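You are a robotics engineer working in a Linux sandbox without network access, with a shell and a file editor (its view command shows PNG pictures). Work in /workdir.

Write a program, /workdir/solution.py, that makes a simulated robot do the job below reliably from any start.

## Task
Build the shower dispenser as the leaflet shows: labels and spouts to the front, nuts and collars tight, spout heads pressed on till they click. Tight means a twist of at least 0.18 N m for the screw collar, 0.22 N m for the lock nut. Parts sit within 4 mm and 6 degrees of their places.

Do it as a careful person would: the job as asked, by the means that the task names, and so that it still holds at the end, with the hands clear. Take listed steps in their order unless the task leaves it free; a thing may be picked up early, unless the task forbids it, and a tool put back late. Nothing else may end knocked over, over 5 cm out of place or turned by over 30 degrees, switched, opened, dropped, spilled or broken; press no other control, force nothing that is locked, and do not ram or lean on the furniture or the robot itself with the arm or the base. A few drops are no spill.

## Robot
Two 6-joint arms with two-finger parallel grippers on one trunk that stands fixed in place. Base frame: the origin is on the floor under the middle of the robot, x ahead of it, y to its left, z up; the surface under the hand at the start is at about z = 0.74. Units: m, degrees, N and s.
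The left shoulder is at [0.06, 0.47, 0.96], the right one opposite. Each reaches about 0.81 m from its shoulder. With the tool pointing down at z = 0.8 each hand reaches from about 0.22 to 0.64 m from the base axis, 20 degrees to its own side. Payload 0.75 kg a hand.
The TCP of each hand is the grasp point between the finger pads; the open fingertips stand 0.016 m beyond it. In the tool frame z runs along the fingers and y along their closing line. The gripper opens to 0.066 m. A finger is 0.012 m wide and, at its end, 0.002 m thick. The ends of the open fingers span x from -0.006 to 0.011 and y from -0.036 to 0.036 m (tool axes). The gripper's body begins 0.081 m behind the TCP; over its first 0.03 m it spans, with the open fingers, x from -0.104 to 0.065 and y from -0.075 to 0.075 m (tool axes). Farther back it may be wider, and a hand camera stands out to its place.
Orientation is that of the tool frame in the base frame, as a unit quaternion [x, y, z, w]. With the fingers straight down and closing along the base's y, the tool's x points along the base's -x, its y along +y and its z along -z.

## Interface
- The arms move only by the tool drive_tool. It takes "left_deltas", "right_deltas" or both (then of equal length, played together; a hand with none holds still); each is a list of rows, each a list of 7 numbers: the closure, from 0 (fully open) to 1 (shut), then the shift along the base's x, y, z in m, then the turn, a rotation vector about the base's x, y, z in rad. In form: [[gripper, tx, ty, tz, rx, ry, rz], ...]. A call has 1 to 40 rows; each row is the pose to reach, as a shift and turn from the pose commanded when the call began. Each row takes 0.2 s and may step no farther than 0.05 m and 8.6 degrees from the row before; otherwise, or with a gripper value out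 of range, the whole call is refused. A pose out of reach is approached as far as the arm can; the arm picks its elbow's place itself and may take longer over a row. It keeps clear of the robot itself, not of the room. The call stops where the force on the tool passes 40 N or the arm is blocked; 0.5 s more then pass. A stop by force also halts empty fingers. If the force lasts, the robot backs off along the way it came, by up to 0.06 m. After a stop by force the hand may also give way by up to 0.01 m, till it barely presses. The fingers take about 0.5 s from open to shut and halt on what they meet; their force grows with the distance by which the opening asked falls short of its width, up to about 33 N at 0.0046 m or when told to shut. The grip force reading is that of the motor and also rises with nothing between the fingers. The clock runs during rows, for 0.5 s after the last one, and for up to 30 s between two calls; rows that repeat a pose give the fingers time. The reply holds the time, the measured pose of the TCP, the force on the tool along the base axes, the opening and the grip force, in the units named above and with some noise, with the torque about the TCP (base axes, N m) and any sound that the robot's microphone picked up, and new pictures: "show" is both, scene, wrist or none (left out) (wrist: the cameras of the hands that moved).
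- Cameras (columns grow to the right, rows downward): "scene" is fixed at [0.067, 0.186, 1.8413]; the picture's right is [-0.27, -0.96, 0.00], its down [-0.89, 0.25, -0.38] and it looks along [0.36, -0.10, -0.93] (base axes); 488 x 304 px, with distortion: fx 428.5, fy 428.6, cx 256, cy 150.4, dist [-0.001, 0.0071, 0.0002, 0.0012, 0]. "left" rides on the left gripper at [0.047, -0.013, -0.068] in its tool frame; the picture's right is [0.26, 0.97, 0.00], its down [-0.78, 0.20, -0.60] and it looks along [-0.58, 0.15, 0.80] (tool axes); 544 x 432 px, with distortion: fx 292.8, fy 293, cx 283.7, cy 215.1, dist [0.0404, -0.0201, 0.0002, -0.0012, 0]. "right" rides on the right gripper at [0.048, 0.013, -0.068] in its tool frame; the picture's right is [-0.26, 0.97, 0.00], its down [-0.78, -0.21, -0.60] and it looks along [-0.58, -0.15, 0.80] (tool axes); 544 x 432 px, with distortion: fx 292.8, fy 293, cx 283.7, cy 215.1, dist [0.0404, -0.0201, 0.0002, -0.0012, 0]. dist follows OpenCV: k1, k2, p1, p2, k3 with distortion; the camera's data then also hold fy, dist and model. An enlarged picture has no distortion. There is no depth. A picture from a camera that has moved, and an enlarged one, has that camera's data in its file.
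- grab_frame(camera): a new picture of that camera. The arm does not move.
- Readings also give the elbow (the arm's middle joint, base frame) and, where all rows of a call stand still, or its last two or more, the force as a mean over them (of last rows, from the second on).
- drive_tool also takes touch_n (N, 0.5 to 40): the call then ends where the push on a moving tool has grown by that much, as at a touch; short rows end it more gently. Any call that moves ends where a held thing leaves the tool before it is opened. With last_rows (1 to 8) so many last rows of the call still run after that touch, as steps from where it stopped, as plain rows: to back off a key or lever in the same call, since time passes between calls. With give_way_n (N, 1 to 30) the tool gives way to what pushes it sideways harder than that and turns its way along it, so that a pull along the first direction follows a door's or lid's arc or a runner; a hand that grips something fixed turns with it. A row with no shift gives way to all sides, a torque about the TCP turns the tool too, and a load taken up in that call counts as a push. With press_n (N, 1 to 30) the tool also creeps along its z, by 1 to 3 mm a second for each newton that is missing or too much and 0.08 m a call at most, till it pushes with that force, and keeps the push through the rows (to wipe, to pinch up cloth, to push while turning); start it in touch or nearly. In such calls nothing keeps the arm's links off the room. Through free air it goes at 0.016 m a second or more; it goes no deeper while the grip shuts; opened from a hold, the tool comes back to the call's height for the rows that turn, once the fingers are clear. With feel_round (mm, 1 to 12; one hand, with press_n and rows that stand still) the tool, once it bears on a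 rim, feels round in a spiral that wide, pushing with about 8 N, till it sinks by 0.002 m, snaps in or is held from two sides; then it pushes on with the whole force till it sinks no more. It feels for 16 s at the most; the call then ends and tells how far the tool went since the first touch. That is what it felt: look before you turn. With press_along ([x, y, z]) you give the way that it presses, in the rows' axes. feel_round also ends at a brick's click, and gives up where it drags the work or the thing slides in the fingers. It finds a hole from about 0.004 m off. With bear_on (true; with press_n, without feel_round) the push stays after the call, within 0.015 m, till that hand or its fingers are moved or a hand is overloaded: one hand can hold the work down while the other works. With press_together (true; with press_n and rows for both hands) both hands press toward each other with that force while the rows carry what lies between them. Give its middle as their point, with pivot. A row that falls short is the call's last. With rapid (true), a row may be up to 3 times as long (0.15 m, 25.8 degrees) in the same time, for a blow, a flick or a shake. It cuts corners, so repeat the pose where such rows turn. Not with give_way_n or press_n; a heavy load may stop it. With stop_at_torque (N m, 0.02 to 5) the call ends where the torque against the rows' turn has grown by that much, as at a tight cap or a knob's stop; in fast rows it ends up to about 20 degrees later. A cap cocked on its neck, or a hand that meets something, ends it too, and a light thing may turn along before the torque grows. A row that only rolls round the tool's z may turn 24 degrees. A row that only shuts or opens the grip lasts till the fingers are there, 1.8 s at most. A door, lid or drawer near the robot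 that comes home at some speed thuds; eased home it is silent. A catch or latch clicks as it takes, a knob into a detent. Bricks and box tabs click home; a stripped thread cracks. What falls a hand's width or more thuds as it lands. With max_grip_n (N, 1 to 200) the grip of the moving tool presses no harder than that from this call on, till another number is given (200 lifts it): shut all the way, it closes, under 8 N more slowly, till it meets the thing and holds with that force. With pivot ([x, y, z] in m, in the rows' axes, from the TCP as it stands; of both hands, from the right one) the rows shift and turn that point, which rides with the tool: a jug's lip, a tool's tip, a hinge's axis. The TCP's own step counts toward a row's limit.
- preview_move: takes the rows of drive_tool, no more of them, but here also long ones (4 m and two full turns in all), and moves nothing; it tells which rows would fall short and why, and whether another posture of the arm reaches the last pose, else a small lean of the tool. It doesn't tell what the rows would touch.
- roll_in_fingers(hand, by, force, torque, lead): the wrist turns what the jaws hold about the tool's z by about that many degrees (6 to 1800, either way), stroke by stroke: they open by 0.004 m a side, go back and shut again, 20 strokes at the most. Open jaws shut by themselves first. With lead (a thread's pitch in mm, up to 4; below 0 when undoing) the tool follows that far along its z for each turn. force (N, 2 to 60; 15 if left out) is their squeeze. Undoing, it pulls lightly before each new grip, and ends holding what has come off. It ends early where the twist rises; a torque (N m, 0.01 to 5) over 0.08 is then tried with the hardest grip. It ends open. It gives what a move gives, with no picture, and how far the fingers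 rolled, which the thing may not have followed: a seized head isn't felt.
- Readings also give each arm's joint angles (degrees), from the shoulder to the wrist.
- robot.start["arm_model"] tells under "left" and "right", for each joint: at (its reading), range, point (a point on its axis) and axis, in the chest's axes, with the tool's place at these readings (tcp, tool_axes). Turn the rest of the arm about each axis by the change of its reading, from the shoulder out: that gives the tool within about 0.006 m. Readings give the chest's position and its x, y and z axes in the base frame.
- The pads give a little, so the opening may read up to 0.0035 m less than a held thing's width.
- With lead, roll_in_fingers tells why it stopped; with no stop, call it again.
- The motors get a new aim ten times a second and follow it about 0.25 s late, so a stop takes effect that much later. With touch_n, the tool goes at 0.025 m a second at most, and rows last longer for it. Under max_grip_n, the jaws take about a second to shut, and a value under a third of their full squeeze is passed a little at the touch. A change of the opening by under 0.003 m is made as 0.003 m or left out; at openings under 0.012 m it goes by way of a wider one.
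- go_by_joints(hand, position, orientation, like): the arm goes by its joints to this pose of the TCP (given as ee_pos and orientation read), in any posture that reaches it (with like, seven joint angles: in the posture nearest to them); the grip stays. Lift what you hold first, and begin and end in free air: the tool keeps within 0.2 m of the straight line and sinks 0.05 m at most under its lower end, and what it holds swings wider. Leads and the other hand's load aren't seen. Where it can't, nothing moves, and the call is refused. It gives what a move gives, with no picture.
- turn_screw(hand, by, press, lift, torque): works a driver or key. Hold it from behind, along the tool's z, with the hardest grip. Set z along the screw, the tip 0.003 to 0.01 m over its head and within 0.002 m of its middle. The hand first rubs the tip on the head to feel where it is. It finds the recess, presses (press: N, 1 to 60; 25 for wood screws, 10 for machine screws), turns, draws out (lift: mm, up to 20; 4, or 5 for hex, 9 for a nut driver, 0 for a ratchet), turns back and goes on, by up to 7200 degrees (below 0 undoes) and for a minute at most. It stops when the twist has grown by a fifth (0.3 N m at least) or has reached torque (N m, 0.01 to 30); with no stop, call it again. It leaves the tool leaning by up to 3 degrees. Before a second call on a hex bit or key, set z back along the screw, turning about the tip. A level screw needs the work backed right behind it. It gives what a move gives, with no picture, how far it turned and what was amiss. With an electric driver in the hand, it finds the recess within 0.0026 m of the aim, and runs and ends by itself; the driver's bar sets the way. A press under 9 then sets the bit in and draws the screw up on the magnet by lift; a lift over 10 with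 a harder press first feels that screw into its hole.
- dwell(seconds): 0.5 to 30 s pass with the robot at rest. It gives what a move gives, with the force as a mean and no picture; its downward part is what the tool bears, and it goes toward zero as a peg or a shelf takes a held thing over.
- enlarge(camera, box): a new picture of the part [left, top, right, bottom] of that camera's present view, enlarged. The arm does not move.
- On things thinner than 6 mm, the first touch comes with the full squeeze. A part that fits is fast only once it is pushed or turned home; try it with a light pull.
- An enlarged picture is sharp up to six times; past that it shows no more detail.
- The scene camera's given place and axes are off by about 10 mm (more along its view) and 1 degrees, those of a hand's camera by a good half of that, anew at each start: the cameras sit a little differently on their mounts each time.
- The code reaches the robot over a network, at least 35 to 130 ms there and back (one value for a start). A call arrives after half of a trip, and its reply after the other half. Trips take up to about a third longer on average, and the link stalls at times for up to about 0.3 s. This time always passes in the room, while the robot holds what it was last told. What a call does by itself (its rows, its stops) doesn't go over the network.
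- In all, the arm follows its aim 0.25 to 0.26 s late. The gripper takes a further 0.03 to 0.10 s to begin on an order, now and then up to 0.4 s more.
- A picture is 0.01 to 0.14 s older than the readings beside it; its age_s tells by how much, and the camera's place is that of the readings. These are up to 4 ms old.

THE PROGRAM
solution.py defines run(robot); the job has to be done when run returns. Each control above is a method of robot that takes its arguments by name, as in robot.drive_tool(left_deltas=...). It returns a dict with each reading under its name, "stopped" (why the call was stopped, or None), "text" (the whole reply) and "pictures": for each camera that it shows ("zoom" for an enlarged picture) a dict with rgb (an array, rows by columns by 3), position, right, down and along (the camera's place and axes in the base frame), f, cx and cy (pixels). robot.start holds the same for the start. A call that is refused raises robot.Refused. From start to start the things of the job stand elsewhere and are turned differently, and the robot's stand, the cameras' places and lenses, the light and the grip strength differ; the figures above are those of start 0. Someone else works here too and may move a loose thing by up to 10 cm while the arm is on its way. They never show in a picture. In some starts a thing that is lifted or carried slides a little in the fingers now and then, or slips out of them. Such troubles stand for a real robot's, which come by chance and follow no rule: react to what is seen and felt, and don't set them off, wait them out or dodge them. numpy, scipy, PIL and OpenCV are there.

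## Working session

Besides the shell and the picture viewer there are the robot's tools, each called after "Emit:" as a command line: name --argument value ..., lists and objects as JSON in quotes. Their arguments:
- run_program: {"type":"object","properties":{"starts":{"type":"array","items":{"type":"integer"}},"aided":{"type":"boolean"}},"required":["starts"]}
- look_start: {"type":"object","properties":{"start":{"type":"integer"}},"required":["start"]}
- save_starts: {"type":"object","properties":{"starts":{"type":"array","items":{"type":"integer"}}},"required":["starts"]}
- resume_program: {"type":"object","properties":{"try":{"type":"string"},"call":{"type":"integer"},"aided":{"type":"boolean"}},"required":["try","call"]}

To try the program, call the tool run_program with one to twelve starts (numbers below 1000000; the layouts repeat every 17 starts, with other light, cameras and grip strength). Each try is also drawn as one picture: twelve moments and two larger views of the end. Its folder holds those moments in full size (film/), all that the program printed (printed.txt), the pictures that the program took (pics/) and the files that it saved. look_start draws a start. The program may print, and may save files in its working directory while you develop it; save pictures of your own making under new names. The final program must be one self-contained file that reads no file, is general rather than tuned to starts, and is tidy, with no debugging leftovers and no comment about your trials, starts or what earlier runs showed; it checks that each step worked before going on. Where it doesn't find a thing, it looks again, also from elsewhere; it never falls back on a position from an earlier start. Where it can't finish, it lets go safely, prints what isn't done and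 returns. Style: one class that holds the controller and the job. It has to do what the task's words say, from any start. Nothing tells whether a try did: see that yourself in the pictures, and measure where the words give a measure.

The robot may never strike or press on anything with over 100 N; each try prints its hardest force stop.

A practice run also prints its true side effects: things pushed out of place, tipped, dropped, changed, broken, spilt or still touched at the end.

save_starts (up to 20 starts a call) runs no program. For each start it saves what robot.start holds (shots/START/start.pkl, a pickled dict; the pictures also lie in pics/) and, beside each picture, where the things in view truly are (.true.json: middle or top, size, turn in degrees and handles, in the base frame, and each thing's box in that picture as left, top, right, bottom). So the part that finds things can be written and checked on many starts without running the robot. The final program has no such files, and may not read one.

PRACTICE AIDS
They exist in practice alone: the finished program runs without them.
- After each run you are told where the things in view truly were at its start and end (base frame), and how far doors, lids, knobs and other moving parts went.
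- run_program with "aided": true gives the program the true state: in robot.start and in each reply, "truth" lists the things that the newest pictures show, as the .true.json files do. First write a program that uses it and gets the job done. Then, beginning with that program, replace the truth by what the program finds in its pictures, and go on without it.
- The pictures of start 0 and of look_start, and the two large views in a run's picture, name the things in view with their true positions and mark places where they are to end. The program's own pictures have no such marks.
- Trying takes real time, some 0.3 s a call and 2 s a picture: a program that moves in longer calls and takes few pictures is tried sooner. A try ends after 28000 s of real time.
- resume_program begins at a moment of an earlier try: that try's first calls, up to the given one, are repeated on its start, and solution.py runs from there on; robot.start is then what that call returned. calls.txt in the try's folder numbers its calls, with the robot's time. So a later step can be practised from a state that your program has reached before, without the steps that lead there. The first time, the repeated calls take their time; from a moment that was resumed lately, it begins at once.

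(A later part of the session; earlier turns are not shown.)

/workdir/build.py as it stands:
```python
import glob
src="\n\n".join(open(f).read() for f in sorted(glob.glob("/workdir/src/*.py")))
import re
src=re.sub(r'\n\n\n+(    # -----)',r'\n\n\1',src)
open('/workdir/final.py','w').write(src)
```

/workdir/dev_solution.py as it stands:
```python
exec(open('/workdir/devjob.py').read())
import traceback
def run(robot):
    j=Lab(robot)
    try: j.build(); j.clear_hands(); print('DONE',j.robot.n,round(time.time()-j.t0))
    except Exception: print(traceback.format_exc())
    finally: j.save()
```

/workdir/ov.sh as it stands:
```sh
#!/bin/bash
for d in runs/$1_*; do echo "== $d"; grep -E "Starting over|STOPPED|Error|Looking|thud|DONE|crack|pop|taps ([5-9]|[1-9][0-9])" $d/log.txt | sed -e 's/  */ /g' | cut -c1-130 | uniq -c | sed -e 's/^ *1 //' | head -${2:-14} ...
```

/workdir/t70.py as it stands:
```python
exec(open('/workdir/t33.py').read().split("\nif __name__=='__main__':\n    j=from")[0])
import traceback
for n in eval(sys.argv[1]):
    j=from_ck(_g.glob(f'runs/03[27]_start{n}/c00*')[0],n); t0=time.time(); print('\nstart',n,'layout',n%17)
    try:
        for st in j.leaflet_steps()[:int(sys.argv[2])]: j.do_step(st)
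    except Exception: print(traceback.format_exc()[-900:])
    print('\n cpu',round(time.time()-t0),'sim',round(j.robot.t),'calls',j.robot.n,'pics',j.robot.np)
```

```bash
cd /workdir; python build.py; timeout 500 python t70.py "[101]" 9 2>&1 | tail -2; cp dev_solution.py solution.py; rm -rf src_048; cp -r src src_048
```

```text
pan l g2 lean-10 az270>90 c0.9 | grid l g6 lean-15 az270>90 c1.6 | sign l g5 lean-40 az270>90 c3.8 | sign l g5 lean-20 az270>90 c1.9 | sign l g5 lean-5 az90>90 c1.2 | flask l g48 lean50 az270>270 c5.7 | flask l g48 lean-15 az0>0 c8.9 | flask l g48 lean30 az270>270 c2.8 | flask l g48 lean-20 az0>0 c7.9 | flask l g48 lean-10 az90>90 c1.7 | yoke r g48 lean-20 az270>270 c1.7 | nut r g27 lean0 az60>270 c9.8 s0.0434 | nut l g27 lean20 az240>22.5 c4.2 s150.0 | nut r g27 lean10 az255>105.0 c3.7 s150.0 | insert r g14 lean40 az300>45 c2.6 | insert r g14 lean30 az315>45 c1.8 | insert r g14 lean20 az315>60 c1.3 | collar r g34 lean-25 az255>165 c11.3 s0.05 | collar l g34 lean20 az30>22.5 c4.7 s135.0 | collar r g34 lean20 az330>82.5 c6.2 s75.0 | collar r g34 lean20 az0>120.0 c4.8 s150.0 | head r g27 lean-40 az204>204 c2.7 | head r g27 lean-25 az192>192 c1.5 | head r g27 lean10 az30>30 c1.1 | 
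 cpu 97 sim 1100 calls 620 pics 126
```

Emit:
run_program --starts '[211,212,213,214,215,216,217,218,219,220,223,224]' --aided true

```text
start 211: the program ran to its end; ended at 2282 s after 1044 calls; force stops 0; side effects: none; picture: runs/048_start211/film.png
truly, at the start (base frame, m): shampoo flask middle [0.626, 0.482, 0.805], turned 87.0 degrees; shampoo sign middle [0.464, 0.248, 0.761], turned -78.0 degrees; pump insert middle [0.583, -0.313, 0.824], turned -104.0 degrees; conditioner flask middle [0.556, 0.174, 0.805], turned 160.0 degrees; conditioner sign middle [0.435, 0.385, 0.761], turned -78.0 degrees; pump insert middle [0.568, -0.371, 0.824], turned -104.0 degrees; body wash flask middle [0.616, 0.283, 0.805], turned 155.0 degrees; body wash sign middle [0.45, 0.316, 0.761], turned -78.0 degrees; pump insert middle [0.554, -0.429, 0.824], turned -104.0 degrees; locking yoke middle [0.292, -0.023, 0.754], turned -105.0 degrees; drip pan middle [0.353, 0.271, 0.749], turned -89.0 degrees; drip grid middle [0.284, 0.327, 0.754], turned -89.0 degrees; screw collar middle [0.539, -0.185, 0.749], turned -119.0 degrees; spout head middle [0.455, -0.209, 0.751], turned 73.0 degrees; screw collar middle [0.458, -0.314, 0.749], turned -127.0 degrees; spout head middle [0.364, -0.246, 0.751], turned 163.0 degrees
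truly, at the end (base frame, m): shampoo flask middle [0.488, 0.051, 0.811], turned -91.0 degrees; pump insert middle [0.488, 0.051, 0.835], turned -36.0 degrees; conditioner flask middle [0.489, -0.02, 0.811], turned -90.0 degrees; pump insert middle [0.489, -0.02, 0.835], turned -145.0 degrees; body wash flask middle [0.488, -0.092, 0.811], turned -91.0 degrees; pump insert middle [0.487, -0.092, 0.835], turned -175.0 degrees; locking yoke middle [0.489, -0.02, 0.854], turned -90.0 degrees; screw collar middle [0.488, -0.092, 0.873], turned -95.0 degrees; spout head middle [0.471, -0.092, 0.91], turned -90.0 degrees; screw collar middle [0.488, 0.051, 0.873], turned -77.0 degrees; spout head middle [0.472, 0.051, 0.911], turned -90.0 degrees; screw collar middle [0.489, -0.02, 0.873], turned -78.0 degrees; spout head middle [0.473, -0.02, 0.91], turned -90.0 degrees; lock nut middle [0.488, 0.112, 0.864], turned -118.0 degrees; lock nut middle [0.488, -0.152, 0.864], turned -78.0 degrees; slotted block middle [0.449, 0.317, 0.747], turned -78.0 degrees

start 212: the program ran to its end; ended at 2242 s after 1088 calls; force stops 0; side effects: none; picture: runs/048_start212/film.png
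truly, at the start (base frame, m): shampoo flask middle [0.53, 0.336, 0.805], turned -26.0 degrees; shampoo sign middle [0.43, 0.215, 0.761], turned -84.0 degrees; pump insert middle [0.508, -0.359, 0.824], turned -69.0 degrees; conditioner flask middle [0.242, 0.124, 0.805], turned 78.0 degrees; conditioner sign middle [0.415, 0.354, 0.761], turned -84.0 degrees; pump insert middle [0.529, -0.415, 0.824], turned -69.0 degrees; body wash flask middle [0.542, 0.243, 0.805], turned 74.0 degrees; pump insert middle [0.55, -0.471, 0.824], turned -69.0 degrees; locking yoke middle [0.274, -0.096, 0.754], turned -92.0 degrees; drip pan middle [0.309, 0.316, 0.749], turned -81.0 degrees; drip grid middle [0.229, 0.263, 0.754], turned -93.0 degrees; screw collar middle [0.381, -0.291, 0.749], turned -102.0 degrees; spout head middle [0.406, -0.228, 0.751], turned -113.0 degrees; screw collar middle [0.387, -0.371, 0.749], turned -65.0 degrees; spout head middle [0.284, -0.295, 0.751], turned -68.0 degrees; screw collar middle [0.423, -0.437, 0.749], turned 150.0 degrees
truly, at the end (base frame, m): shampoo flask middle [0.439, 0.002, 0.811], turned -90.0 degrees; shampoo sign middle [0.396, 0.002, 0.779], turned -90.0 degrees; body wash flask middle [0.438, -0.141, 0.811], turned -90.0 degrees; locking yoke middle [0.439, -0.069, 0.854], turned 90.0 degrees; drip pan middle [0.359, -0.071, 0.755], turned 90.0 degrees; drip grid middle [0.359, -0.073, 0.764], turned 90.0 degrees; spout head middle [0.423, 0.003, 0.91], turned -90.0 degrees; lock nut middle [0.438, -0.202, 0.864], turned 132.0 degrees; lock nut middle [0.438, 0.062, 0.864], turned -122.0 degrees; pump gantry middle [0.528, -0.416, 0.803], turned -68.0 degrees; slotted block middle [0.422, 0.285, 0.747], turned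 -84.0 degrees

start 213: the program ran to its end; ended at 2305 s after 1123 calls; force stops 0; side effects: none; picture: runs/048_start213/film.png
truly, at the start (base frame, m): shampoo flask middle [0.61, 0.414, 0.805], turned -147.0 degrees; shampoo sign middle [0.495, 0.262, 0.761], turned -97.0 degrees; pump insert middle [0.596, -0.165, 0.824], turned -102.0 degrees; conditioner flask middle [0.762, 0.247, 0.805], turned -129.0 degrees; conditioner sign middle [0.511, 0.401, 0.761], turned -97.0 degrees; pump insert middle [0.584, -0.223, 0.824], turned -102.0 degrees; body wash flask middle [0.467, 0.529, 0.805], turned 147.0 degrees; body wash sign middle [0.503, 0.331, 0.761], turned -97.0 degrees; pump insert middle [0.571, -0.282, 0.824], turned -102.0 degrees; locking yoke middle [0.318, 0.067, 0.754], turned -94.0 degrees; drip pan middle [0.417, 0.296, 0.749], turned -82.0 degrees; drip grid middle [0.32, 0.387, 0.754], turned -101.0 degrees; screw collar middle [0.396, -0.106, 0.749], turned -74.0 degrees; spout head middle [0.4, -0.22, 0.751], turned -83.0 degrees; screw collar middle [0.482, -0.198, 0.749], turned -79.0 degrees; spout head middle [0.484, -0.26, 0.751], turned -110.0 degrees
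truly, at the end (base frame, m): shampoo flask middle [0.538, 0.102, 0.811], turned -91.0 degrees; shampoo sign middle [0.497, 0.101, 0.779], turned -90.0 degrees; pump insert middle [0.538, -0.043, 0.835], turned -54.0 degrees; conditioner flask middle [0.538, 0.031, 0.811], turned -90.0 degrees; conditioner sign middle [0.497, 0.03, 0.779], turned 90.0 degrees; pump insert middle [0.538, 0.031, 0.835], turned -9.0 degrees; body wash flask middle [0.538, -0.042, 0.811], turned -92.0 degrees; body wash sign middle [0.496, -0.042, 0.779], turned 90.0 degrees; pump insert middle [0.538, 0.102, 0.835], turned -126.0 degrees; locking yoke middle [0.538, 0.031, 0.854], turned -89.0 degrees; drip pan middle [0.459, 0.029, 0.755], turned 90.0 degrees; drip grid middle [0.458, 0.031, 0.764], turned 90.0 degrees; screw collar middle [0.538, 0.102, 0.873], turned -1.0 degrees; spout head middle [0.522, 0.102, 0.91], turned -90.0 degrees; screw collar middle [0.538, -0.042, 0.873], turned 22.0 degrees; spout head middle [0.521, -0.043, 0.91], turned -90.0 degrees

start 214: the program ran to its end; ended at 2111 s after 963 calls; force stops 0; side effects: none; picture: runs/048_start214/film.png
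truly, at the start (base frame, m): shampoo flask middle [0.521, -0.016, 0.805], turned 163.0 degrees; shampoo sign middle [0.393, 0.17, 0.761], turned -87.0 degrees; pump insert middle [0.517, -0.273, 0.824], turned -102.0 degrees; conditioner flask middle [0.515, 0.215, 0.805], turned 151.0 degrees; conditioner sign middle [0.386, 0.31, 0.761], turned -87.0 degrees; pump insert middle [0.505, -0.332, 0.824], turned -102.0 degrees; body wash flask middle [0.696, 0.272, 0.805], turned -49.0 degrees; body wash sign middle [0.389, 0.24, 0.761], turned -87.0 degrees; pump insert middle [0.493, -0.391, 0.824], turned -102.0 degrees; locking yoke middle [0.24, -0.105, 0.754], turned -94.0 degrees; drip pan middle [0.298, 0.219, 0.749], turned -79.0 degrees; drip grid middle [0.2, 0.249, 0.754], turned -87.0 degrees; screw collar middle [0.416, -0.261, 0.749], turned -76.0 degrees; spout head middle [0.318, -0.3, 0.751], turned -101.0 degrees; screw collar middle [0.398, -0.362, 0.749], turned 53.0 degrees; spout head middle [0.312, -0.376, 0.751], turned -53.0 degrees
truly, at the end (base frame, m): shampoo flask middle [0.438, 0.002, 0.811], turned -91.0 degrees; shampoo sign middle [0.397, 0.001, 0.779], turned -90.0 degrees; conditioner flask middle [0.438, -0.07, 0.811], turned -91.0 degrees; conditioner sign middle [0.397, -0.07, 0.779], turned 90.0 degrees; body wash flask middle [0.438, -0.142, 0.811], turned -91.0 degrees; body wash sign middle [0.397, -0.143, 0.779], turned -90.0 degrees; locking yoke middle [0.438, -0.07, 0.854], turned 90.0 degrees; drip pan middle [0.358, -0.069, 0.755], turned 90.0 degrees; drip grid middle [0.357, -0.068, 0.764], turned 90.0 degrees; screw collar middle [0.438, -0.142, 0.873], turned 53.0 degrees; spout head middle [0.422, -0.07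, 0.91], turned -90.0 degrees; screw collar middle [0.438, -0.07, 0.873], turned 108.0 degrees; spout head middle [0.422, -0.143, 0.91], turned -90.0 degrees; screw collar middle [0.438, 0.002, 0.873], turned -30.0 degrees; spout head middle [0.421, 0.002, 0.91], turned -90.0 degrees; lock nut middle [0.438, 0.062, 0.864], turned -161.0 degrees

start 215: the program ran to its end; ended at 2180 s after 1002 calls; force stops 0; side effects: none; picture: runs/048_start215/film.png
truly, at the start (base frame, m): shampoo flask middle [0.513, 0.1, 0.805], turned 31.0 degrees; shampoo sign middle [0.36, 0.236, 0.761], turned -88.0 degrees; pump insert middle [0.514, -0.218, 0.824], turned -97.0 degrees; conditioner flask middle [0.493, 0.262, 0.805], turned -42.0 degrees; conditioner sign middle [0.355, 0.376, 0.761], turned -88.0 degrees; pump insert middle [0.507, -0.278, 0.824], turned -97.0 degrees; body wash flask middle [0.647, 0.41, 0.805], turned 123.0 degrees; body wash sign middle [0.357, 0.306, 0.761], turned -88.0 degrees; pump insert middle [0.499, -0.338, 0.824], turned -97.0 degrees; locking yoke middle [0.25, 0.079, 0.754], turned -82.0 degrees; drip pan middle [0.263, 0.421, 0.749], turned 99.0 degrees; drip grid middle [0.468, 0.448, 0.754], turned -90.0 degrees; screw collar middle [0.399, -0.175, 0.749], turned -103.0 degrees; spout head middle [0.325, -0.162, 0.751], turned -95.0 degrees; screw collar middle [0.423, -0.232, 0.749], turned -83.0 degrees; spout head middle [0.317, -0.264, 0.751], turned 52.0 degrees
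truly, at the end (base frame, m): shampoo flask middle [0.439, 0.103, 0.811], turned -90.0 degrees; shampoo sign middle [0.396, 0.102, 0.779], turned -90.0 degrees; pump insert middle [0.439, 0.031, 0.835], turned -153.0 degrees; conditioner flask middle [0.439, 0.031, 0.811], turned -90.0 degrees; conditioner sign middle [0.397, 0.029, 0.779], turned 90.0 degrees; pump insert middle [0.439, 0.102, 0.835], turned -99.0 degrees; body wash flask middle [0.438, -0.042, 0.811], turned -91.0 degrees; locking yoke middle [0.439, 0.029, 0.854], turned 90.0 degrees; drip pan middle [0.359, 0.031, 0.755], turned -90.0 degrees; drip grid middle [0.359, 0.032, 0.764], turned 90.0 degrees; screw collar middle [0.439, 0.103, 0.873], turned -2.0 degrees; spout head middle [0.423, 0.031, 0.91], turned -90.0 degrees; screw collar middle [0.439, 0.031, 0.873], turned 31.0 degrees; spout head middle [0.423, 0.102, 0.911], turned -91.0 degrees; screw collar middle [0.438, -0.042, 0.873], turned 78.0 degrees; spout head middle [0.422, -0.042, 0.91], turned -90.0 degrees

start 216: the program ran to its end; ended at 2429 s after 1113 calls; force stops 0; side effects: none; picture: runs/048_start216/film.png
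truly, at the start (base frame, m): shampoo flask middle [0.55, 0.357, 0.805], turned 45.0 degrees; shampoo sign middle [0.473, 0.314, 0.761], turned -88.0 degrees; pump insert middle [0.623, -0.253, 0.824], turned -101.0 degrees; conditioner flask middle [0.544, 0.259, 0.805], turned -21.0 degrees; conditioner sign middle [0.469, 0.454, 0.761], turned -88.0 degrees; pump insert middle [0.611, -0.312, 0.824], turned -101.0 degrees; body wash flask middle [0.699, 0.455, 0.805], turned -117.0 degrees; body wash sign middle [0.471, 0.384, 0.761], turned -88.0 degrees; locking yoke middle [0.384, 0.053, 0.754], turned -90.0 degrees; drip pan middle [0.412, 0.361, 0.749], turned -89.0 degrees; drip grid middle [0.333, 0.389, 0.754], turned -88.0 degrees; screw collar middle [0.572, -0.177, 0.749], turned -63.0 degrees; spout head middle [0.366, -0.212, 0.751], turned -89.0 degrees; screw collar middle [0.514, -0.268, 0.749], turned -58.0 degrees; spout head middle [0.433, -0.26, 0.751], turned -87.0 degrees; screw collar middle [0.466, -0.39, 0.749], turned -109.0 degrees
truly, at the end (base frame, m): shampoo flask middle [0.539, 0.101, 0.811], turned -90.0 degrees; shampoo sign middle [0.496, 0.102, 0.779], turned 90.0 degrees; pump insert middle [0.538, 0.101, 0.835], turned -4.0 degrees; conditioner flask middle [0.539, 0.03, 0.811], turned -91.0 degrees; conditioner sign middle [0.497, 0.029, 0.779], turned 90.0 degrees; pump insert middle [0.538, 0.03, 0.835], turned -33.0 degrees; body wash flask middle [0.539, -0.041, 0.811], turned -90.0 degrees; body wash sign middle [0.496, -0.041, 0.779], turned -90.0 degrees; pump insert middle [0.539, -0.042, 0.835], turned -3.0 degrees; locking yoke middle [0.538, 0.03, 0.854], turned -90.0 degrees; drip pan middle [0.458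, 0.03, 0.755], turned 91.0 degrees; drip grid middle [0.459, 0.032, 0.764], turned 90.0 degrees; screw collar middle [0.539, -0.041, 0.873], turned -29.0 degrees; spout head middle [0.522, 0.101, 0.91], turned -90.0 degrees; screw collar middle [0.539, 0.03, 0.873], turned 160.0 degrees; spout head middle [0.522, -0.042, 0.91], turned -90.0 degrees

start 217: the program ran to its end; ended at 2107 s after 945 calls; force stops 0; side effects: none; picture: runs/048_start217/film.png
truly, at the start (base frame, m): shampoo flask middle [0.514, 0.184, 0.805], turned 14.0 degrees; shampoo sign middle [0.379, 0.261, 0.761], turned -88.0 degrees; pump insert middle [0.475, -0.204, 0.824], turned -69.0 degrees; conditioner flask middle [0.243, 0.523, 0.805], turned 30.0 degrees; conditioner sign middle [0.375, 0.401, 0.761], turned -88.0 degrees; pump insert middle [0.496, -0.26, 0.824], turned -69.0 degrees; body wash flask middle [0.481, 0.339, 0.805], turned -132.0 degrees; body wash sign middle [0.377, 0.331, 0.761], turned -88.0 degrees; pump insert middle [0.517, -0.316, 0.824], turned -69.0 degrees; drip pan middle [0.316, 0.354, 0.749], turned -88.0 degrees; drip grid middle [0.234, 0.291, 0.754], turned -96.0 degrees; screw collar middle [0.387, -0.207, 0.749], turned -104.0 degrees; spout head middle [0.304, -0.185, 0.751], turned -126.0 degrees; screw collar middle [0.38, -0.283, 0.749], turned -75.0 degrees; spout head middle [0.29, -0.279, 0.751], turned -67.0 degrees; screw collar middle [0.43, -0.394, 0.749], turned -96.0 degrees
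truly, at the end (base frame, m): shampoo flask middle [0.438, 0.103, 0.811], turned -90.0 degrees; shampoo sign middle [0.397, 0.102, 0.779], turned -90.0 degrees; pump insert middle [0.437, 0.03, 0.835], turned 43.0 degrees; conditioner flask middle [0.438, 0.031, 0.811], turned -90.0 degrees; conditioner sign middle [0.397, 0.03, 0.779], turned 90.0 degrees; pump insert middle [0.438, 0.102, 0.835], turned 59.0 degrees; body wash flask middle [0.438, -0.042, 0.811], turned -91.0 degrees; body wash sign middle [0.396, -0.042, 0.779], turned 90.0 degrees; pump insert middle [0.438, -0.042, 0.835], turned 70.0 degrees; locking yoke middle [0.438, 0.031, 0.854], turned 90.0 degrees; drip pan middle [0.359, 0.029, 0.755], turned 90.0 degrees; drip grid middle [0.359, 0.031, 0.764], turned 90.0 degrees; screw collar middle [0.438, 0.031, 0.873], turned 14.0 degrees; spout head middle [0.421, 0.03, 0.911], turned -90.0 degrees; screw collar middle [0.438, -0.042, 0.873], turned -82.0 degrees; spout head middle [0.422, -0.042, 0.91], turned -90.0 degrees

start 218: the program ran to its end; ended at 2378 s after 1088 calls; force stops 0; side effects: none; picture: runs/048_start218/film.png
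truly, at the start (base frame, m): shampoo flask middle [0.636, 0.352, 0.805], turned 164.0 degrees; shampoo sign middle [0.431, 0.143, 0.761], turned -104.0 degrees; pump insert middle [0.525, -0.311, 0.824], turned -106.0 degrees; conditioner flask middle [0.543, 0.264, 0.805], turned -166.0 degrees; conditioner sign middle [0.465, 0.279, 0.761], turned -104.0 degrees; pump insert middle [0.508, -0.369, 0.824], turned -106.0 degrees; body wash flask middle [0.505, 0.016, 0.805], turned 100.0 degrees; body wash sign middle [0.448, 0.211, 0.761], turned -104.0 degrees; pump insert middle [0.491, -0.426, 0.824], turned -106.0 degrees; locking yoke middle [0.251, -0.073, 0.754], turned -88.0 degrees; drip pan middle [0.352, 0.236, 0.749], turned 86.0 degrees; drip grid middle [0.239, 0.226, 0.754], turned -96.0 degrees; screw collar middle [0.5, -0.194, 0.749], turned -114.0 degrees; spout head middle [0.312, -0.29, 0.751], turned -100.0 degrees; screw collar middle [0.389, -0.302, 0.749], turned -79.0 degrees; spout head middle [0.348, -0.358, 0.751], turned -89.0 degrees
truly, at the end (base frame, m): shampoo flask middle [0.438, 0.001, 0.811], turned -90.0 degrees; shampoo sign middle [0.395, 0.003, 0.779], turned -90.0 degrees; pump insert middle [0.438, 0.002, 0.835], turned 170.0 degrees; conditioner flask middle [0.438, -0.07, 0.811], turned -92.0 degrees; conditioner sign middle [0.396, -0.07, 0.779], turned 90.0 degrees; pump insert middle [0.439, -0.07, 0.835], turned 152.0 degrees; body wash flask middle [0.439, -0.143, 0.811], turned -90.0 degrees; pump insert middle [0.439, -0.142, 0.835], turned 84.0 degrees; locking yoke middle [0.439, -0.071, 0.854], turned -90.0 degrees; drip pan middle [0.358, -0.069, 0.755], turned -90.0 degrees; drip grid middle [0.359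, -0.071, 0.764], turned 90.0 degrees; lock nut middle [0.438, 0.062, 0.864], turned -104.0 degrees; pump gantry middle [0.507, -0.369, 0.803], turned -107.0 degrees; slotted block middle [0.447, 0.211, 0.747], turned -104.0 degrees

start 219: the program ran to its end; ended at 2759 s after 1398 calls; force stops 0; side effects: none; picture: runs/048_start219/film.png
truly, at the start (base frame, m): shampoo flask middle [0.558, 0.26, 0.805], turned -148.0 degrees; shampoo sign middle [0.481, 0.266, 0.761], turned -79.0 degrees; pump insert middle [0.532, -0.218, 0.824], turned -85.0 degrees; conditioner flask middle [0.672, 0.347, 0.805], turned -173.0 degrees; conditioner sign middle [0.454, 0.403, 0.761], turned -79.0 degrees; pump insert middle [0.537, -0.278, 0.824], turned -85.0 degrees; body wash flask middle [0.574, 0.385, 0.805], turned 146.0 degrees; body wash sign middle [0.468, 0.334, 0.761], turned -79.0 degrees; pump insert middle [0.541, -0.338, 0.824], turned -85.0 degrees; locking yoke middle [0.274, 0.031, 0.754], turned -85.0 degrees; drip pan middle [0.381, 0.386, 0.749], turned -97.0 degrees; drip grid middle [0.28, 0.371, 0.754], turned -86.0 degrees; screw collar middle [0.432, -0.146, 0.749], turned -136.0 degrees; spout head middle [0.297, -0.166, 0.751], turned -90.0 degrees; screw collar middle [0.436, -0.217, 0.749], turned -60.0 degrees; spout head middle [0.335, -0.288, 0.751], turned -70.0 degrees
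truly, at the end (base frame, m): shampoo flask middle [0.489, 0.103, 0.811], turned -90.0 degrees; shampoo sign middle [0.447, 0.101, 0.779], turned -90.0 degrees; pump insert middle [0.488, -0.042, 0.835], turned -141.0 degrees; conditioner flask middle [0.489, 0.03, 0.811], turned -91.0 degrees; conditioner sign middle [0.447, 0.031, 0.779], turned -90.0 degrees; pump insert middle [0.488, 0.03, 0.835], turned -124.0 degrees; body wash flask middle [0.488, -0.042, 0.811], turned -91.0 degrees; body wash sign middle [0.446, -0.042, 0.779], turned -90.0 degrees; pump insert middle [0.488, 0.103, 0.835], turned -124.0 degrees; locking yoke middle [0.488, 0.031, 0.854], turned -90.0 degrees; drip pan middle [0.408, 0.03, 0.755], turned 90.0 degrees; drip grid middle [0.409, 0.031, 0.764], turned 90.0 degrees; screw collar middle [0.488, -0.042, 0.873], turned -157.0 degrees; spout head middle [0.472, -0.042, 0.91], turned -90.0 degrees; screw collar middle [0.489, 0.103, 0.873], turned -162.0 degrees; spout head middle [0.472, 0.03, 0.91], turned -90.0 degrees

start 220: the program ran to its end; ended at 2148 s after 991 calls; force stops 0; side effects: none; picture: runs/048_start220/film.png
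truly, at the start (base frame, m): shampoo flask middle [0.68, 0.305, 0.805], turned 100.0 degrees; shampoo sign middle [0.437, 0.227, 0.761], turned -100.0 degrees; pump insert middle [0.536, -0.291, 0.824], turned -55.0 degrees; conditioner flask middle [0.598, 0.164, 0.805], turned 96.0 degrees; conditioner sign middle [0.461, 0.365, 0.761], turned -100.0 degrees; pump insert middle [0.57, -0.34, 0.824], turned -55.0 degrees; body wash flask middle [0.529, 0.418, 0.805], turned -67.0 degrees; body wash sign middle [0.449, 0.296, 0.761], turned -100.0 degrees; pump insert middle [0.605, -0.39, 0.824], turned -55.0 degrees; locking yoke middle [0.296, -0.037, 0.754], turned -100.0 degrees; drip pan middle [0.36, 0.246, 0.749], turned -85.0 degrees; drip grid middle [0.288, 0.26, 0.754], turned -91.0 degrees; screw collar middle [0.461, -0.2, 0.749], turned -118.0 degrees; spout head middle [0.354, -0.238, 0.751], turned -67.0 degrees; screw collar middle [0.45, -0.289, 0.749], turned -88.0 degrees; spout head middle [0.339, -0.315, 0.751], turned 63.0 degrees
truly, at the end (base frame, m): shampoo flask middle [0.489, 0.052, 0.811], turned -91.0 degrees; shampoo sign middle [0.447, 0.052, 0.779], turned -90.0 degrees; pump insert middle [0.488, -0.02, 0.835], turned 57.0 degrees; conditioner flask middle [0.488, -0.019, 0.811], turned -91.0 degrees; conditioner sign middle [0.447, -0.02, 0.779], turned 90.0 degrees; body wash flask middle [0.489, -0.092, 0.811], turned -91.0 degrees; body wash sign middle [0.446, -0.092, 0.779], turned 90.0 degrees; pump insert middle [0.488, 0.052, 0.835], turned -79.0 degrees; locking yoke middle [0.488, -0.02, 0.854], turned -90.0 degrees; drip pan middle [0.409, -0.021, 0.755], turned 90.0 degrees; drip grid middle [0.41, -0.021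, 0.764], turned 90.0 degrees; screw collar middle [0.489, -0.092, 0.873], turned -21.0 degrees; spout head middle [0.473, -0.092, 0.91], turned -90.0 degrees; screw collar middle [0.488, -0.019, 0.873], turned 56.0 degrees; spout head middle [0.472, -0.019, 0.91], turned -90.0 degrees; screw collar middle [0.489, 0.052, 0.873], turned 67.0 degrees

start 223: the program ran to its end; ended at 2116 s after 966 calls; force stops 0; side effects: none; picture: runs/048_start223/film.png
truly, at the start (base frame, m): shampoo flask middle [0.511, 0.132, 0.805], turned 69.0 degrees; shampoo sign middle [0.368, 0.259, 0.761], turned -86.0 degrees; pump insert middle [0.484, -0.16, 0.824], turned -96.0 degrees; conditioner flask middle [0.49, 0.211, 0.805], turned 0.0 degrees; conditioner sign middle [0.359, 0.399, 0.761], turned -86.0 degrees; pump insert middle [0.478, -0.219, 0.824], turned -96.0 degrees; body wash flask middle [0.509, 0.508, 0.805], turned 140.0 degrees; body wash sign middle [0.363, 0.329, 0.761], turned -86.0 degrees; pump insert middle [0.472, -0.279, 0.824], turned -96.0 degrees; locking yoke middle [0.261, 0.012, 0.754], turned -85.0 degrees; drip pan middle [0.271, 0.281, 0.749], turned -93.0 degrees; drip grid middle [0.207, 0.352, 0.754], turned -91.0 degrees; screw collar middle [0.379, -0.209, 0.749], turned -97.0 degrees; spout head middle [0.365, -0.158, 0.751], turned -90.0 degrees; screw collar middle [0.389, -0.278, 0.749], turned -6.0 degrees; spout head middle [0.289, -0.188, 0.751], turned -92.0 degrees
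truly, at the end (base frame, m): shampoo flask middle [0.438, 0.102, 0.811], turned -91.0 degrees; shampoo sign middle [0.396, 0.102, 0.779], turned -90.0 degrees; pump insert middle [0.438, -0.042, 0.835], turned -20.0 degrees; conditioner flask middle [0.438, 0.031, 0.811], turned -90.0 degrees; conditioner sign middle [0.397, 0.03, 0.779], turned 90.0 degrees; pump insert middle [0.438, 0.102, 0.835], turned -17.0 degrees; body wash flask middle [0.438, -0.042, 0.811], turned -91.0 degrees; body wash sign middle [0.396, -0.042, 0.779], turned 90.0 degrees; pump insert middle [0.438, 0.031, 0.835], turned 30.0 degrees; locking yoke middle [0.438, 0.03, 0.854], turned 90.0 degrees; drip pan middle [0.359, 0.029, 0.755], turned 90.0 degrees; drip grid middle [0.358, 0.031, 0.764], turned 90.0 degrees; screw collar middle [0.438, -0.042, 0.873], turned -39.0 degrees; spout head middle [0.422, -0.042, 0.91], turned -90.0 degrees; screw collar middle [0.438, 0.031, 0.873], turned 140.0 degrees; spout head middle [0.422, 0.031, 0.91], turned -90.0 degrees

start 224: the program ran to its end; ended at 2256 s after 1141 calls; force stops 0; side effects: none; picture: runs/048_start224/film.png
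truly, at the start (base frame, m): shampoo flask middle [0.548, 0.217, 0.805], turned -81.0 degrees; shampoo sign middle [0.483, 0.18, 0.761], turned -86.0 degrees; pump insert middle [0.606, -0.324, 0.824], turned -86.0 degrees; conditioner flask middle [0.661, -0.129, 0.805], turned -84.0 degrees; conditioner sign middle [0.473, 0.319, 0.761], turned -86.0 degrees; pump insert middle [0.61, -0.384, 0.824], turned -86.0 degrees; body wash flask middle [0.637, 0.058, 0.805], turned 18.0 degrees; body wash sign middle [0.478, 0.249, 0.761], turned -86.0 degrees; pump insert middle [0.615, -0.444, 0.824], turned -86.0 degrees; locking yoke middle [0.331, -0.107, 0.754], turned -93.0 degrees; drip pan middle [0.407, 0.247, 0.749], turned -90.0 degrees; drip grid middle [0.334, 0.237, 0.754], turned -86.0 degrees; screw collar middle [0.597, -0.19, 0.749], turned -100.0 degrees; spout head middle [0.423, -0.308, 0.751], turned -94.0 degrees; screw collar middle [0.528, -0.319, 0.749], turned 123.0 degrees; spout head middle [0.473, -0.388, 0.751], turned -175.0 degrees
truly, at the end (base frame, m): shampoo flask middle [0.538, 0.002, 0.811], turned -92.0 degrees; shampoo sign middle [0.496, 0.003, 0.779], turned -90.0 degrees; pump insert middle [0.538, 0.001, 0.835], turned -4.0 degrees; conditioner flask middle [0.538, -0.07, 0.811], turned -92.0 degrees; conditioner sign middle [0.497, -0.07, 0.779], turned 90.0 degrees; pump insert middle [0.538, -0.07, 0.835], turned 8.0 degrees; body wash flask middle [0.538, -0.142, 0.811], turned -90.0 degrees; body wash sign middle [0.496, -0.141, 0.779], turned -90.0 degrees; pump insert middle [0.539, -0.142, 0.835], turned -19.0 degrees; locking yoke middle [0.539, -0.07, 0.854], turned 90.0 degrees; drip pan middle [0.459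, -0.071, 0.755], turned 90.0 degrees; drip grid middle [0.459, -0.072, 0.764], turned 90.0 degrees; screw collar middle [0.597, -0.19, 0.749], turned -100.0 degrees; spout head middle [0.423, -0.308, 0.751], turned -94.0 degrees; screw collar middle [0.538, 0.002, 0.873], turned 77.0 degrees; spout head middle [0.473, -0.388, 0.751], turned -175.0 degrees
```

```bash
cd /workdir; tail -60 runs/048_start224/log.txt | cut -c1-260; ./ov.sh 048
```

```text
 RESULT screw collar [ -0.33  -0.8    0.59   0.     0.   135.  ] true-est [-0.8 68.9 -0.7] yaw 1 tilt 0
Looking again: no grasp is found.
 cand screw collar ['0.18/0.50', '0.13/0.51', '0.00/0.15', '0.00/0.14'] [ 598.52 -186.02  739.98] -8 0
Looking again: no grasp is found.
 cand screw collar ['0.18/0.55', '0.14/0.55', '0.00/0.10', '0.00/0.10'] [ 598.3  -185.78  739.95] -8 0
Looking again: no grasp is found.
 cand screw collar ['0.18/0.52', '0.13/0.52', '0.00/0.12', '0.00/0.10'] [ 599.03 -185.65  739.98] -8 0
Looking again: no grasp is found.
 cand screw collar ['0.16/0.57', '0.14/0.57', '0.00/0.12', '0.00/0.15'] [ 599.1  -185.88  739.87] -8 0
Looking again: no grasp is found.
 cand screw collar ['0.18/0.56', '0.14/0.56', '0.00/0.11', '0.00/0.13'] [ 599.21 -186.25  739.84] -8 0
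Looking again: no grasp is found.
 cand screw collar ['0.15/0.54', '0.14/0.54', '0.00/0.22', '0.00/0.13'] [ 598.71 -185.42  740.09] 6 0
Looking again: no grasp is found.
 cand screw collar ['0.16/0.52', '0.13/0.51', '0.00/0.24', '0.00/0.14'] [ 598.76 -185.77  740.18] -8 0
Looking again: no grasp is found.
 cand screw collar ['0.17/0.57', '0.14/0.57', '0.00/0.13', '0.00/0.16'] [ 599.14 -186.05  739.83] -8 0
Looking again: no grasp is found.
 cand screw collar ['0.17/0.48', '0.12/0.48', '0.00/0.17', '0.00/0.12'] [ 598.51 -186.07  740.05] 6 0
Looking again: no grasp is found.
 cand screw collar ['0.14/0.47', '0.12/0.47', '0.00/0.14', '0.00/0.14'] [ 598.1  -186.14  740.08] -8 0
Looking again: no grasp is found.
 cand screw collar ['0.13/0.45', '0.11/0.45', '0.00/0.18', '0.00/0.16'] [ 598.52 -185.9   740.13] 6 0
Looking again: no grasp is found.
 cand screw collar ['0.20/0.57', '0.14/0.57', '0.00/0.18', '0.00/0.14'] [ 598.74 -185.72  739.99] -8 0
Looking again: no grasp is found.
 cand screw collar ['0.16/0.50', '0.12/0.49', '0.00/0.15', '0.00/0.15'] [ 598.95 -186.18  740.03] -8 0
Looking again: no grasp is found.
 cand screw collar ['0.19/0.50', '0.12/0.50', '0.00/0.12', '0.00/0.12'] [ 598.56 -185.95  740.04] -8 0
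Looking again: no grasp is found.
 cand screw collar ['0.15/0.59', '0.12/0.59', '0.00/0.10', '0.00/0.19'] [ 598.81 -185.85  739.97] -8 0
Looking again: no grasp is found.
 cand screw collar ['0.14/0.47', '0.12/0.47', '0.00/0.14', '0.00/0.12'] [ 599.08 -185.89  740.11] -8 0
Looking again: no grasp is found.
 cand screw collar ['0.14/0.56', '0.14/0.56', '0.00/0.13', '0.00/0.13'] [ 599.23 -185.78  739.83] -8 0
Looking again: no grasp is found.
 cand screw collar ['0.19/0.55', '0.13/0.54', '0.00/0.15', '0.00/0.11'] [ 598.68 -185.99  739.96] -8 0
Looking again: no grasp is found.
 cand screw collar ['0.18/0.55', '0.14/0.56', '0.00/0.13', '0.00/0.10'] [ 598.83 -185.87  739.86] -8 0
Looking again: no grasp is found.
 cand screw collar ['0.20/0.53', '0.14/0.55', '0.00/0.18', '0.00/0.18'] [ 599.12 -186.05  739.89] -8 0
Looking again: no grasp is found.
 cand screw collar ['0.19/0.53', '0.13/0.53', '0.00/0.14', '0.00/0.12'] [ 599.24 -186.11  740.  ] 6 0
Looking again: no grasp is found.
 cand screw collar ['0.16/0.57', '0.14/0.57', '0.00/0.13', '0.00/0.14'] [ 599.59 -185.88  739.85] -8 0
Looking again: no grasp is found.
 cand screw collar ['0.16/0.46', '0.11/0.46', '0.00/0.14', '0.00/0.15'] [ 599.07 -186.27  739.99] 6 0
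Looking again: no grasp is found.
 cand screw collar ['0.17/0.52', '0.13/0.52', '0.00/0.15', '0.00/0.13'] [ 598.68 -185.79  740.04] -8 0
Traceback (most recent call last):
  File "solution.py", line 5, in run
    try: j.build(); j.clear_hands(); print('DONE',j.robot.n,round(time.time()-j.t0))
         ~~~~~~~^^
  File "SRC", line 2106, in build
    self.do_step(step)
    ~~~~~~~~~~~~^^^^^^
  File "SRC", line 2059, in do_step
    raise RuntimeError("the tries at this step are used up")
RuntimeError: the tries at this step are used up

== runs/048_start211
 INSERTED body wash sign taps 5
 INSERTED conditioner sign taps 5
DONE 1044 4053
== runs/048_start212
Starting over: the drip grid is not where it was.
DONE 1088 3885
== runs/048_start213
Starting over: the fingers do not get round the shampoo sign.
Starting over: the spout head is not where it was.
DONE 1123 3966
== runs/048_start214
Looking again: no grasp is found.
DONE 963 3509
== runs/048_start215
DONE 1002 3742
== runs/048_start216
Starting over: no clear way for the left arm.
DONE 1113 4131
== runs/048_start217
Looking again: no grasp is found.
Starting over: the spout head is not where it was.
 INSERTED spout head taps 5
DONE 945 3725
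== runs/048_start218
 INSERTED screw collar taps 5
DONE 1088 3993
== runs/048_start219
Starting over: the lock nut is not where it was.
      2 Starting over: the spout head does not go into its place.
DONE 1398 4869
== runs/048_start220
DONE 991 3694
== runs/048_start223
DONE 966 3556
== runs/048_start224
 STOPPED stopped in row 5 (right hand): the held thing left the tool; the commanded pose is now the measured one
Starting over: the right arm was stopped on its way.
     24 Looking again: no grasp is found.
 try: j.build(); j.clear_hands(); print('DONE',j.robot.n,round(time.time()-j.t0))
 raise RuntimeError("the tries at this step are used up")
RuntimeError: the tries at this step are used up
```

```bash
cd /workdir; grep -n "STOPPED" runs/048_start224/log.txt; n=$(grep -n "STOPPED" runs/048_start224/log.txt | head -1 | cut -d: -f1); sed -n "$((n-25)),$((n+30))p" runs/048_start224/log.txt | cut -c1-260; ls runs/048_start224; ls runs/048_start224/pics | tail -5
```

```text
342:   STOPPED stopped in row 5 (right hand): the held thing left the tool; the commanded pose is now the measured one
   384 glide* z113.2 miss [2.15 0.27 6.49] rot [ 0.3  -0.23 -0.67] Fz 5.8 
   385 glide* z109.7 miss [ 2.51  0.76 10.13] rot [ 0.73 -0.51 -0.6 ] Fz 6.3 
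  TAP 1 stuck 7.5 at [  2.51   0.75  -0.81  -1.15 179.39] true-est [-0.6 -4.6 -0.8] yaw 0 tilt 3
   386 glide* z124.8 miss [-0.81 -0.63 -3.75] rot [-0.26  0.16  0.01] Fz -2.8 
  fit#64 locking yoke held share 0.83 [-0.11  0.03  0.1  -0.01  2.19 -0.1 ] tilt 1.9 true-est [-0.3 -4.4 -0.2] yaw 0 tilt 2
   388 glide z124.8 miss [-0.24 -0.36  0.09] rot [-0.08  0.09 -0.21] Fz -0.5 
   389 glide* z114.9 miss [-0.2   0.53 -0.88] rot [-0.01  0.08  0.06] Fz 1.8 
   390 glide* z109.3 miss [0.35 1.   3.19] rot [ 0.16 -0.08 -0.06] Fz 6.1 
  TAP 2 stuck 0.2 at [   0.84    0.55    0.13    0.25 -179.81] true-est [-0.9 -4.4 -0.5] yaw 0 tilt 1
 INSERTED locking yoke taps 2
   fingers {'right': (56, 0.0564, 0.1)}
   392 glide z142.9 miss [0.86 0.51 1.07] rot [0.2  0.05 0.  ] Fz -1.8 
   393 glide z180.7 miss [ 0.58  0.43 -0.15] rot [-0.13  0.05  0.21] Fz -5.2 
  fit#65 locking yoke rest share 0.89 [0.5  0.86 0.61 0.   0.   0.09] true-est [-0.8 -4.5 -0.9] yaw 0 tilt 0 
 RESULT locking yoke [   0.74    0.63    0.61    0.      0.   -179.91] true-est [-0.8 -4.5 -0.9] yaw 0 tilt 0
== MARK c12 394 real 1613 cpu 181 sim 734
CARRY lock nut r g27 lean-12 az330>0 c13.9 span 0.0434 to [-155.02   14.85    0.  ]
   fingers {'right': (43, 0.0432, 0.0)}
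  fit#66 lock nut rest share 0.59 [-0.76 -0.37 -0.48 -0.    0.    0.  ]  
   398 glide z38.6 miss [1.08 0.66 1.95] rot [ 0.08 -0.29 -0.42] Fz 3.9 
  fit#67 lock nut rest share 0.54 [ 0.22 -0.03 -0.17  0.   -0.   -0.  ]  
   400 glide z11.0 miss [0.44 0.46 0.91] rot [ 0.19 -0.09 -0.18] Fz 2.2 
   fingers {'right': (0, 0.0258, 32.6)}
   402 glide z11.0 miss [-0.55  0.45  0.  ] rot [0.13 0.1  0.14] Fz -6.6 
  fit#68 lock nut held share 0.69 [-0.13  0.46 -0.16  0.21  0.26  0.  ] tilt 0.5 
   STOPPED stopped in row 5 (right hand): the held thing left the tool; the commanded pose is now the measured one
Starting over: the right arm was stopped on its way.
   fingers {'right': (35, 0.035, 0.1)}
   406 glide z93.6 miss [-1.72 -0.82 -0.45] rot [0.03 0.22 0.15] Fz -5.0 
   407 glide z132.2 miss [ 0.09 -0.35 -0.61] rot [0.22 0.08 0.23] Fz -5.5 
 cand lock nut ['0.24/0.51', '0.00/0.02', '0.00/0.30', '0.00/0.18', '0.00/0.16', '0.00/0.17', '0.00/0.12'] [ 276.26 -394.16  753.43] 37 90
== MARK c13 411 real 1659 cpu 187 sim 769
CARRY lock nut r g27 lean-90 az180>180 c72.6 span 0.0434 to [-157.05  -13.94   13.7 ]
   fingers {'right': (43, 0.0428, 0.1)}
  fit#69 lock nut rest share 0.53 [-0.87 -0.86 -0.26 -0.    0.    0.19]  
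   415 glide z41.2 miss [-0.19 -0.67  0.12] rot [-0.21  0.03 -0.38] Fz 3.8 
  fit#70 lock nut rest share 0.52 [-0.04 -0.05 -0.73  0.   -0.    0.54]  
   417 glide z12.4 miss [ 0.32  0.15 -0.23] rot [ 0.1  -0.27 -0.34] Fz 3.6 
   fingers {'right': (0, 0.0241, 32.5)}
   419 glide z24.4 miss [-0.87 -0.32 -0.83] rot [-0.09  0.16  0.2 ] Fz -7.0 
  fit#71 lock nut held share 0.65 [-0.49 -0.01 -0.04 -0.33 -0.45  0.08] tilt 90.3 
  fit#72 lock nut held share 0.74 [-0.19 -0.03 -0.11  0.02 -0.26  0.  ] tilt 90.4 
   423 glide z16.7 miss [ 0.2   0.57 -0.04] rot [ 0.01  0.14 -0.16] Fz 3.0 
   424 glide* z10.7 miss [0.59 0.3  1.55] rot [-0.    0.12 -0.2 ] Fz 6.6 
  TAP 1 stuck -1.5 at [ 1.45 -0.52  0.2   0.03  0.12] 
 INSERTED lock nut taps 1
   fingers {'right': (35, 0.035, 0.0)}
   426 glide z40.4 miss [ 0.   -0.19 -1.87] rot [-0.27  0.22 -0.01] Fz -5.7 
   427 glide z78.5 miss [-0.67 -0.22 -0.97] rot [0.01 0.02 0.24] Fz -5.6 
  fit#73 lock nut rest share 0.63 [ 0.85  0.7  -0.94  0.    0.    1.13]  
 RESULT lock nut [ 0.94 -0.69  0.86 -1.13  0.   -0.  ] 
== MARK c14 428 real 1701 cpu 192 sim 799
CARRY lock nut l g27 lean-40 az180>195.0 c13.4 span 45.0 to [  0.  132.  116.3]
   fingers {'left': (35, 0.0357, 0.1)}
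  fit#74 lock nut rest share 0.64 [ 0.07 -1.09 -0.15  0.   -0.   -0.81]  
   433 glide z30.6 miss [-0.7   0.35  0.16] rot [ 0.31 -0.14 -0.22] Fz 4.6 
c00_110.ck
c01_137.ck
c02_160.ck
c03_180.ck
c04_202.ck
c05_223.ck
c06_245.ck
c07_264.ck
c08_284.ck
c09_310.ck
c10_339.ck
c11_362.ck
c12_394.ck
c13_411.ck
c14_428.ck
c15_658.ck
c16_750.ck
c17_781.ck
c18_812.ck
c19_841.ck
c20_987.ck
calls.txt
film
film.png
log.txt
pics
printed.txt
solution.py
x.pkl
914_right.png
925_right.json
925_right.png
932_right.json
932_right.png
```

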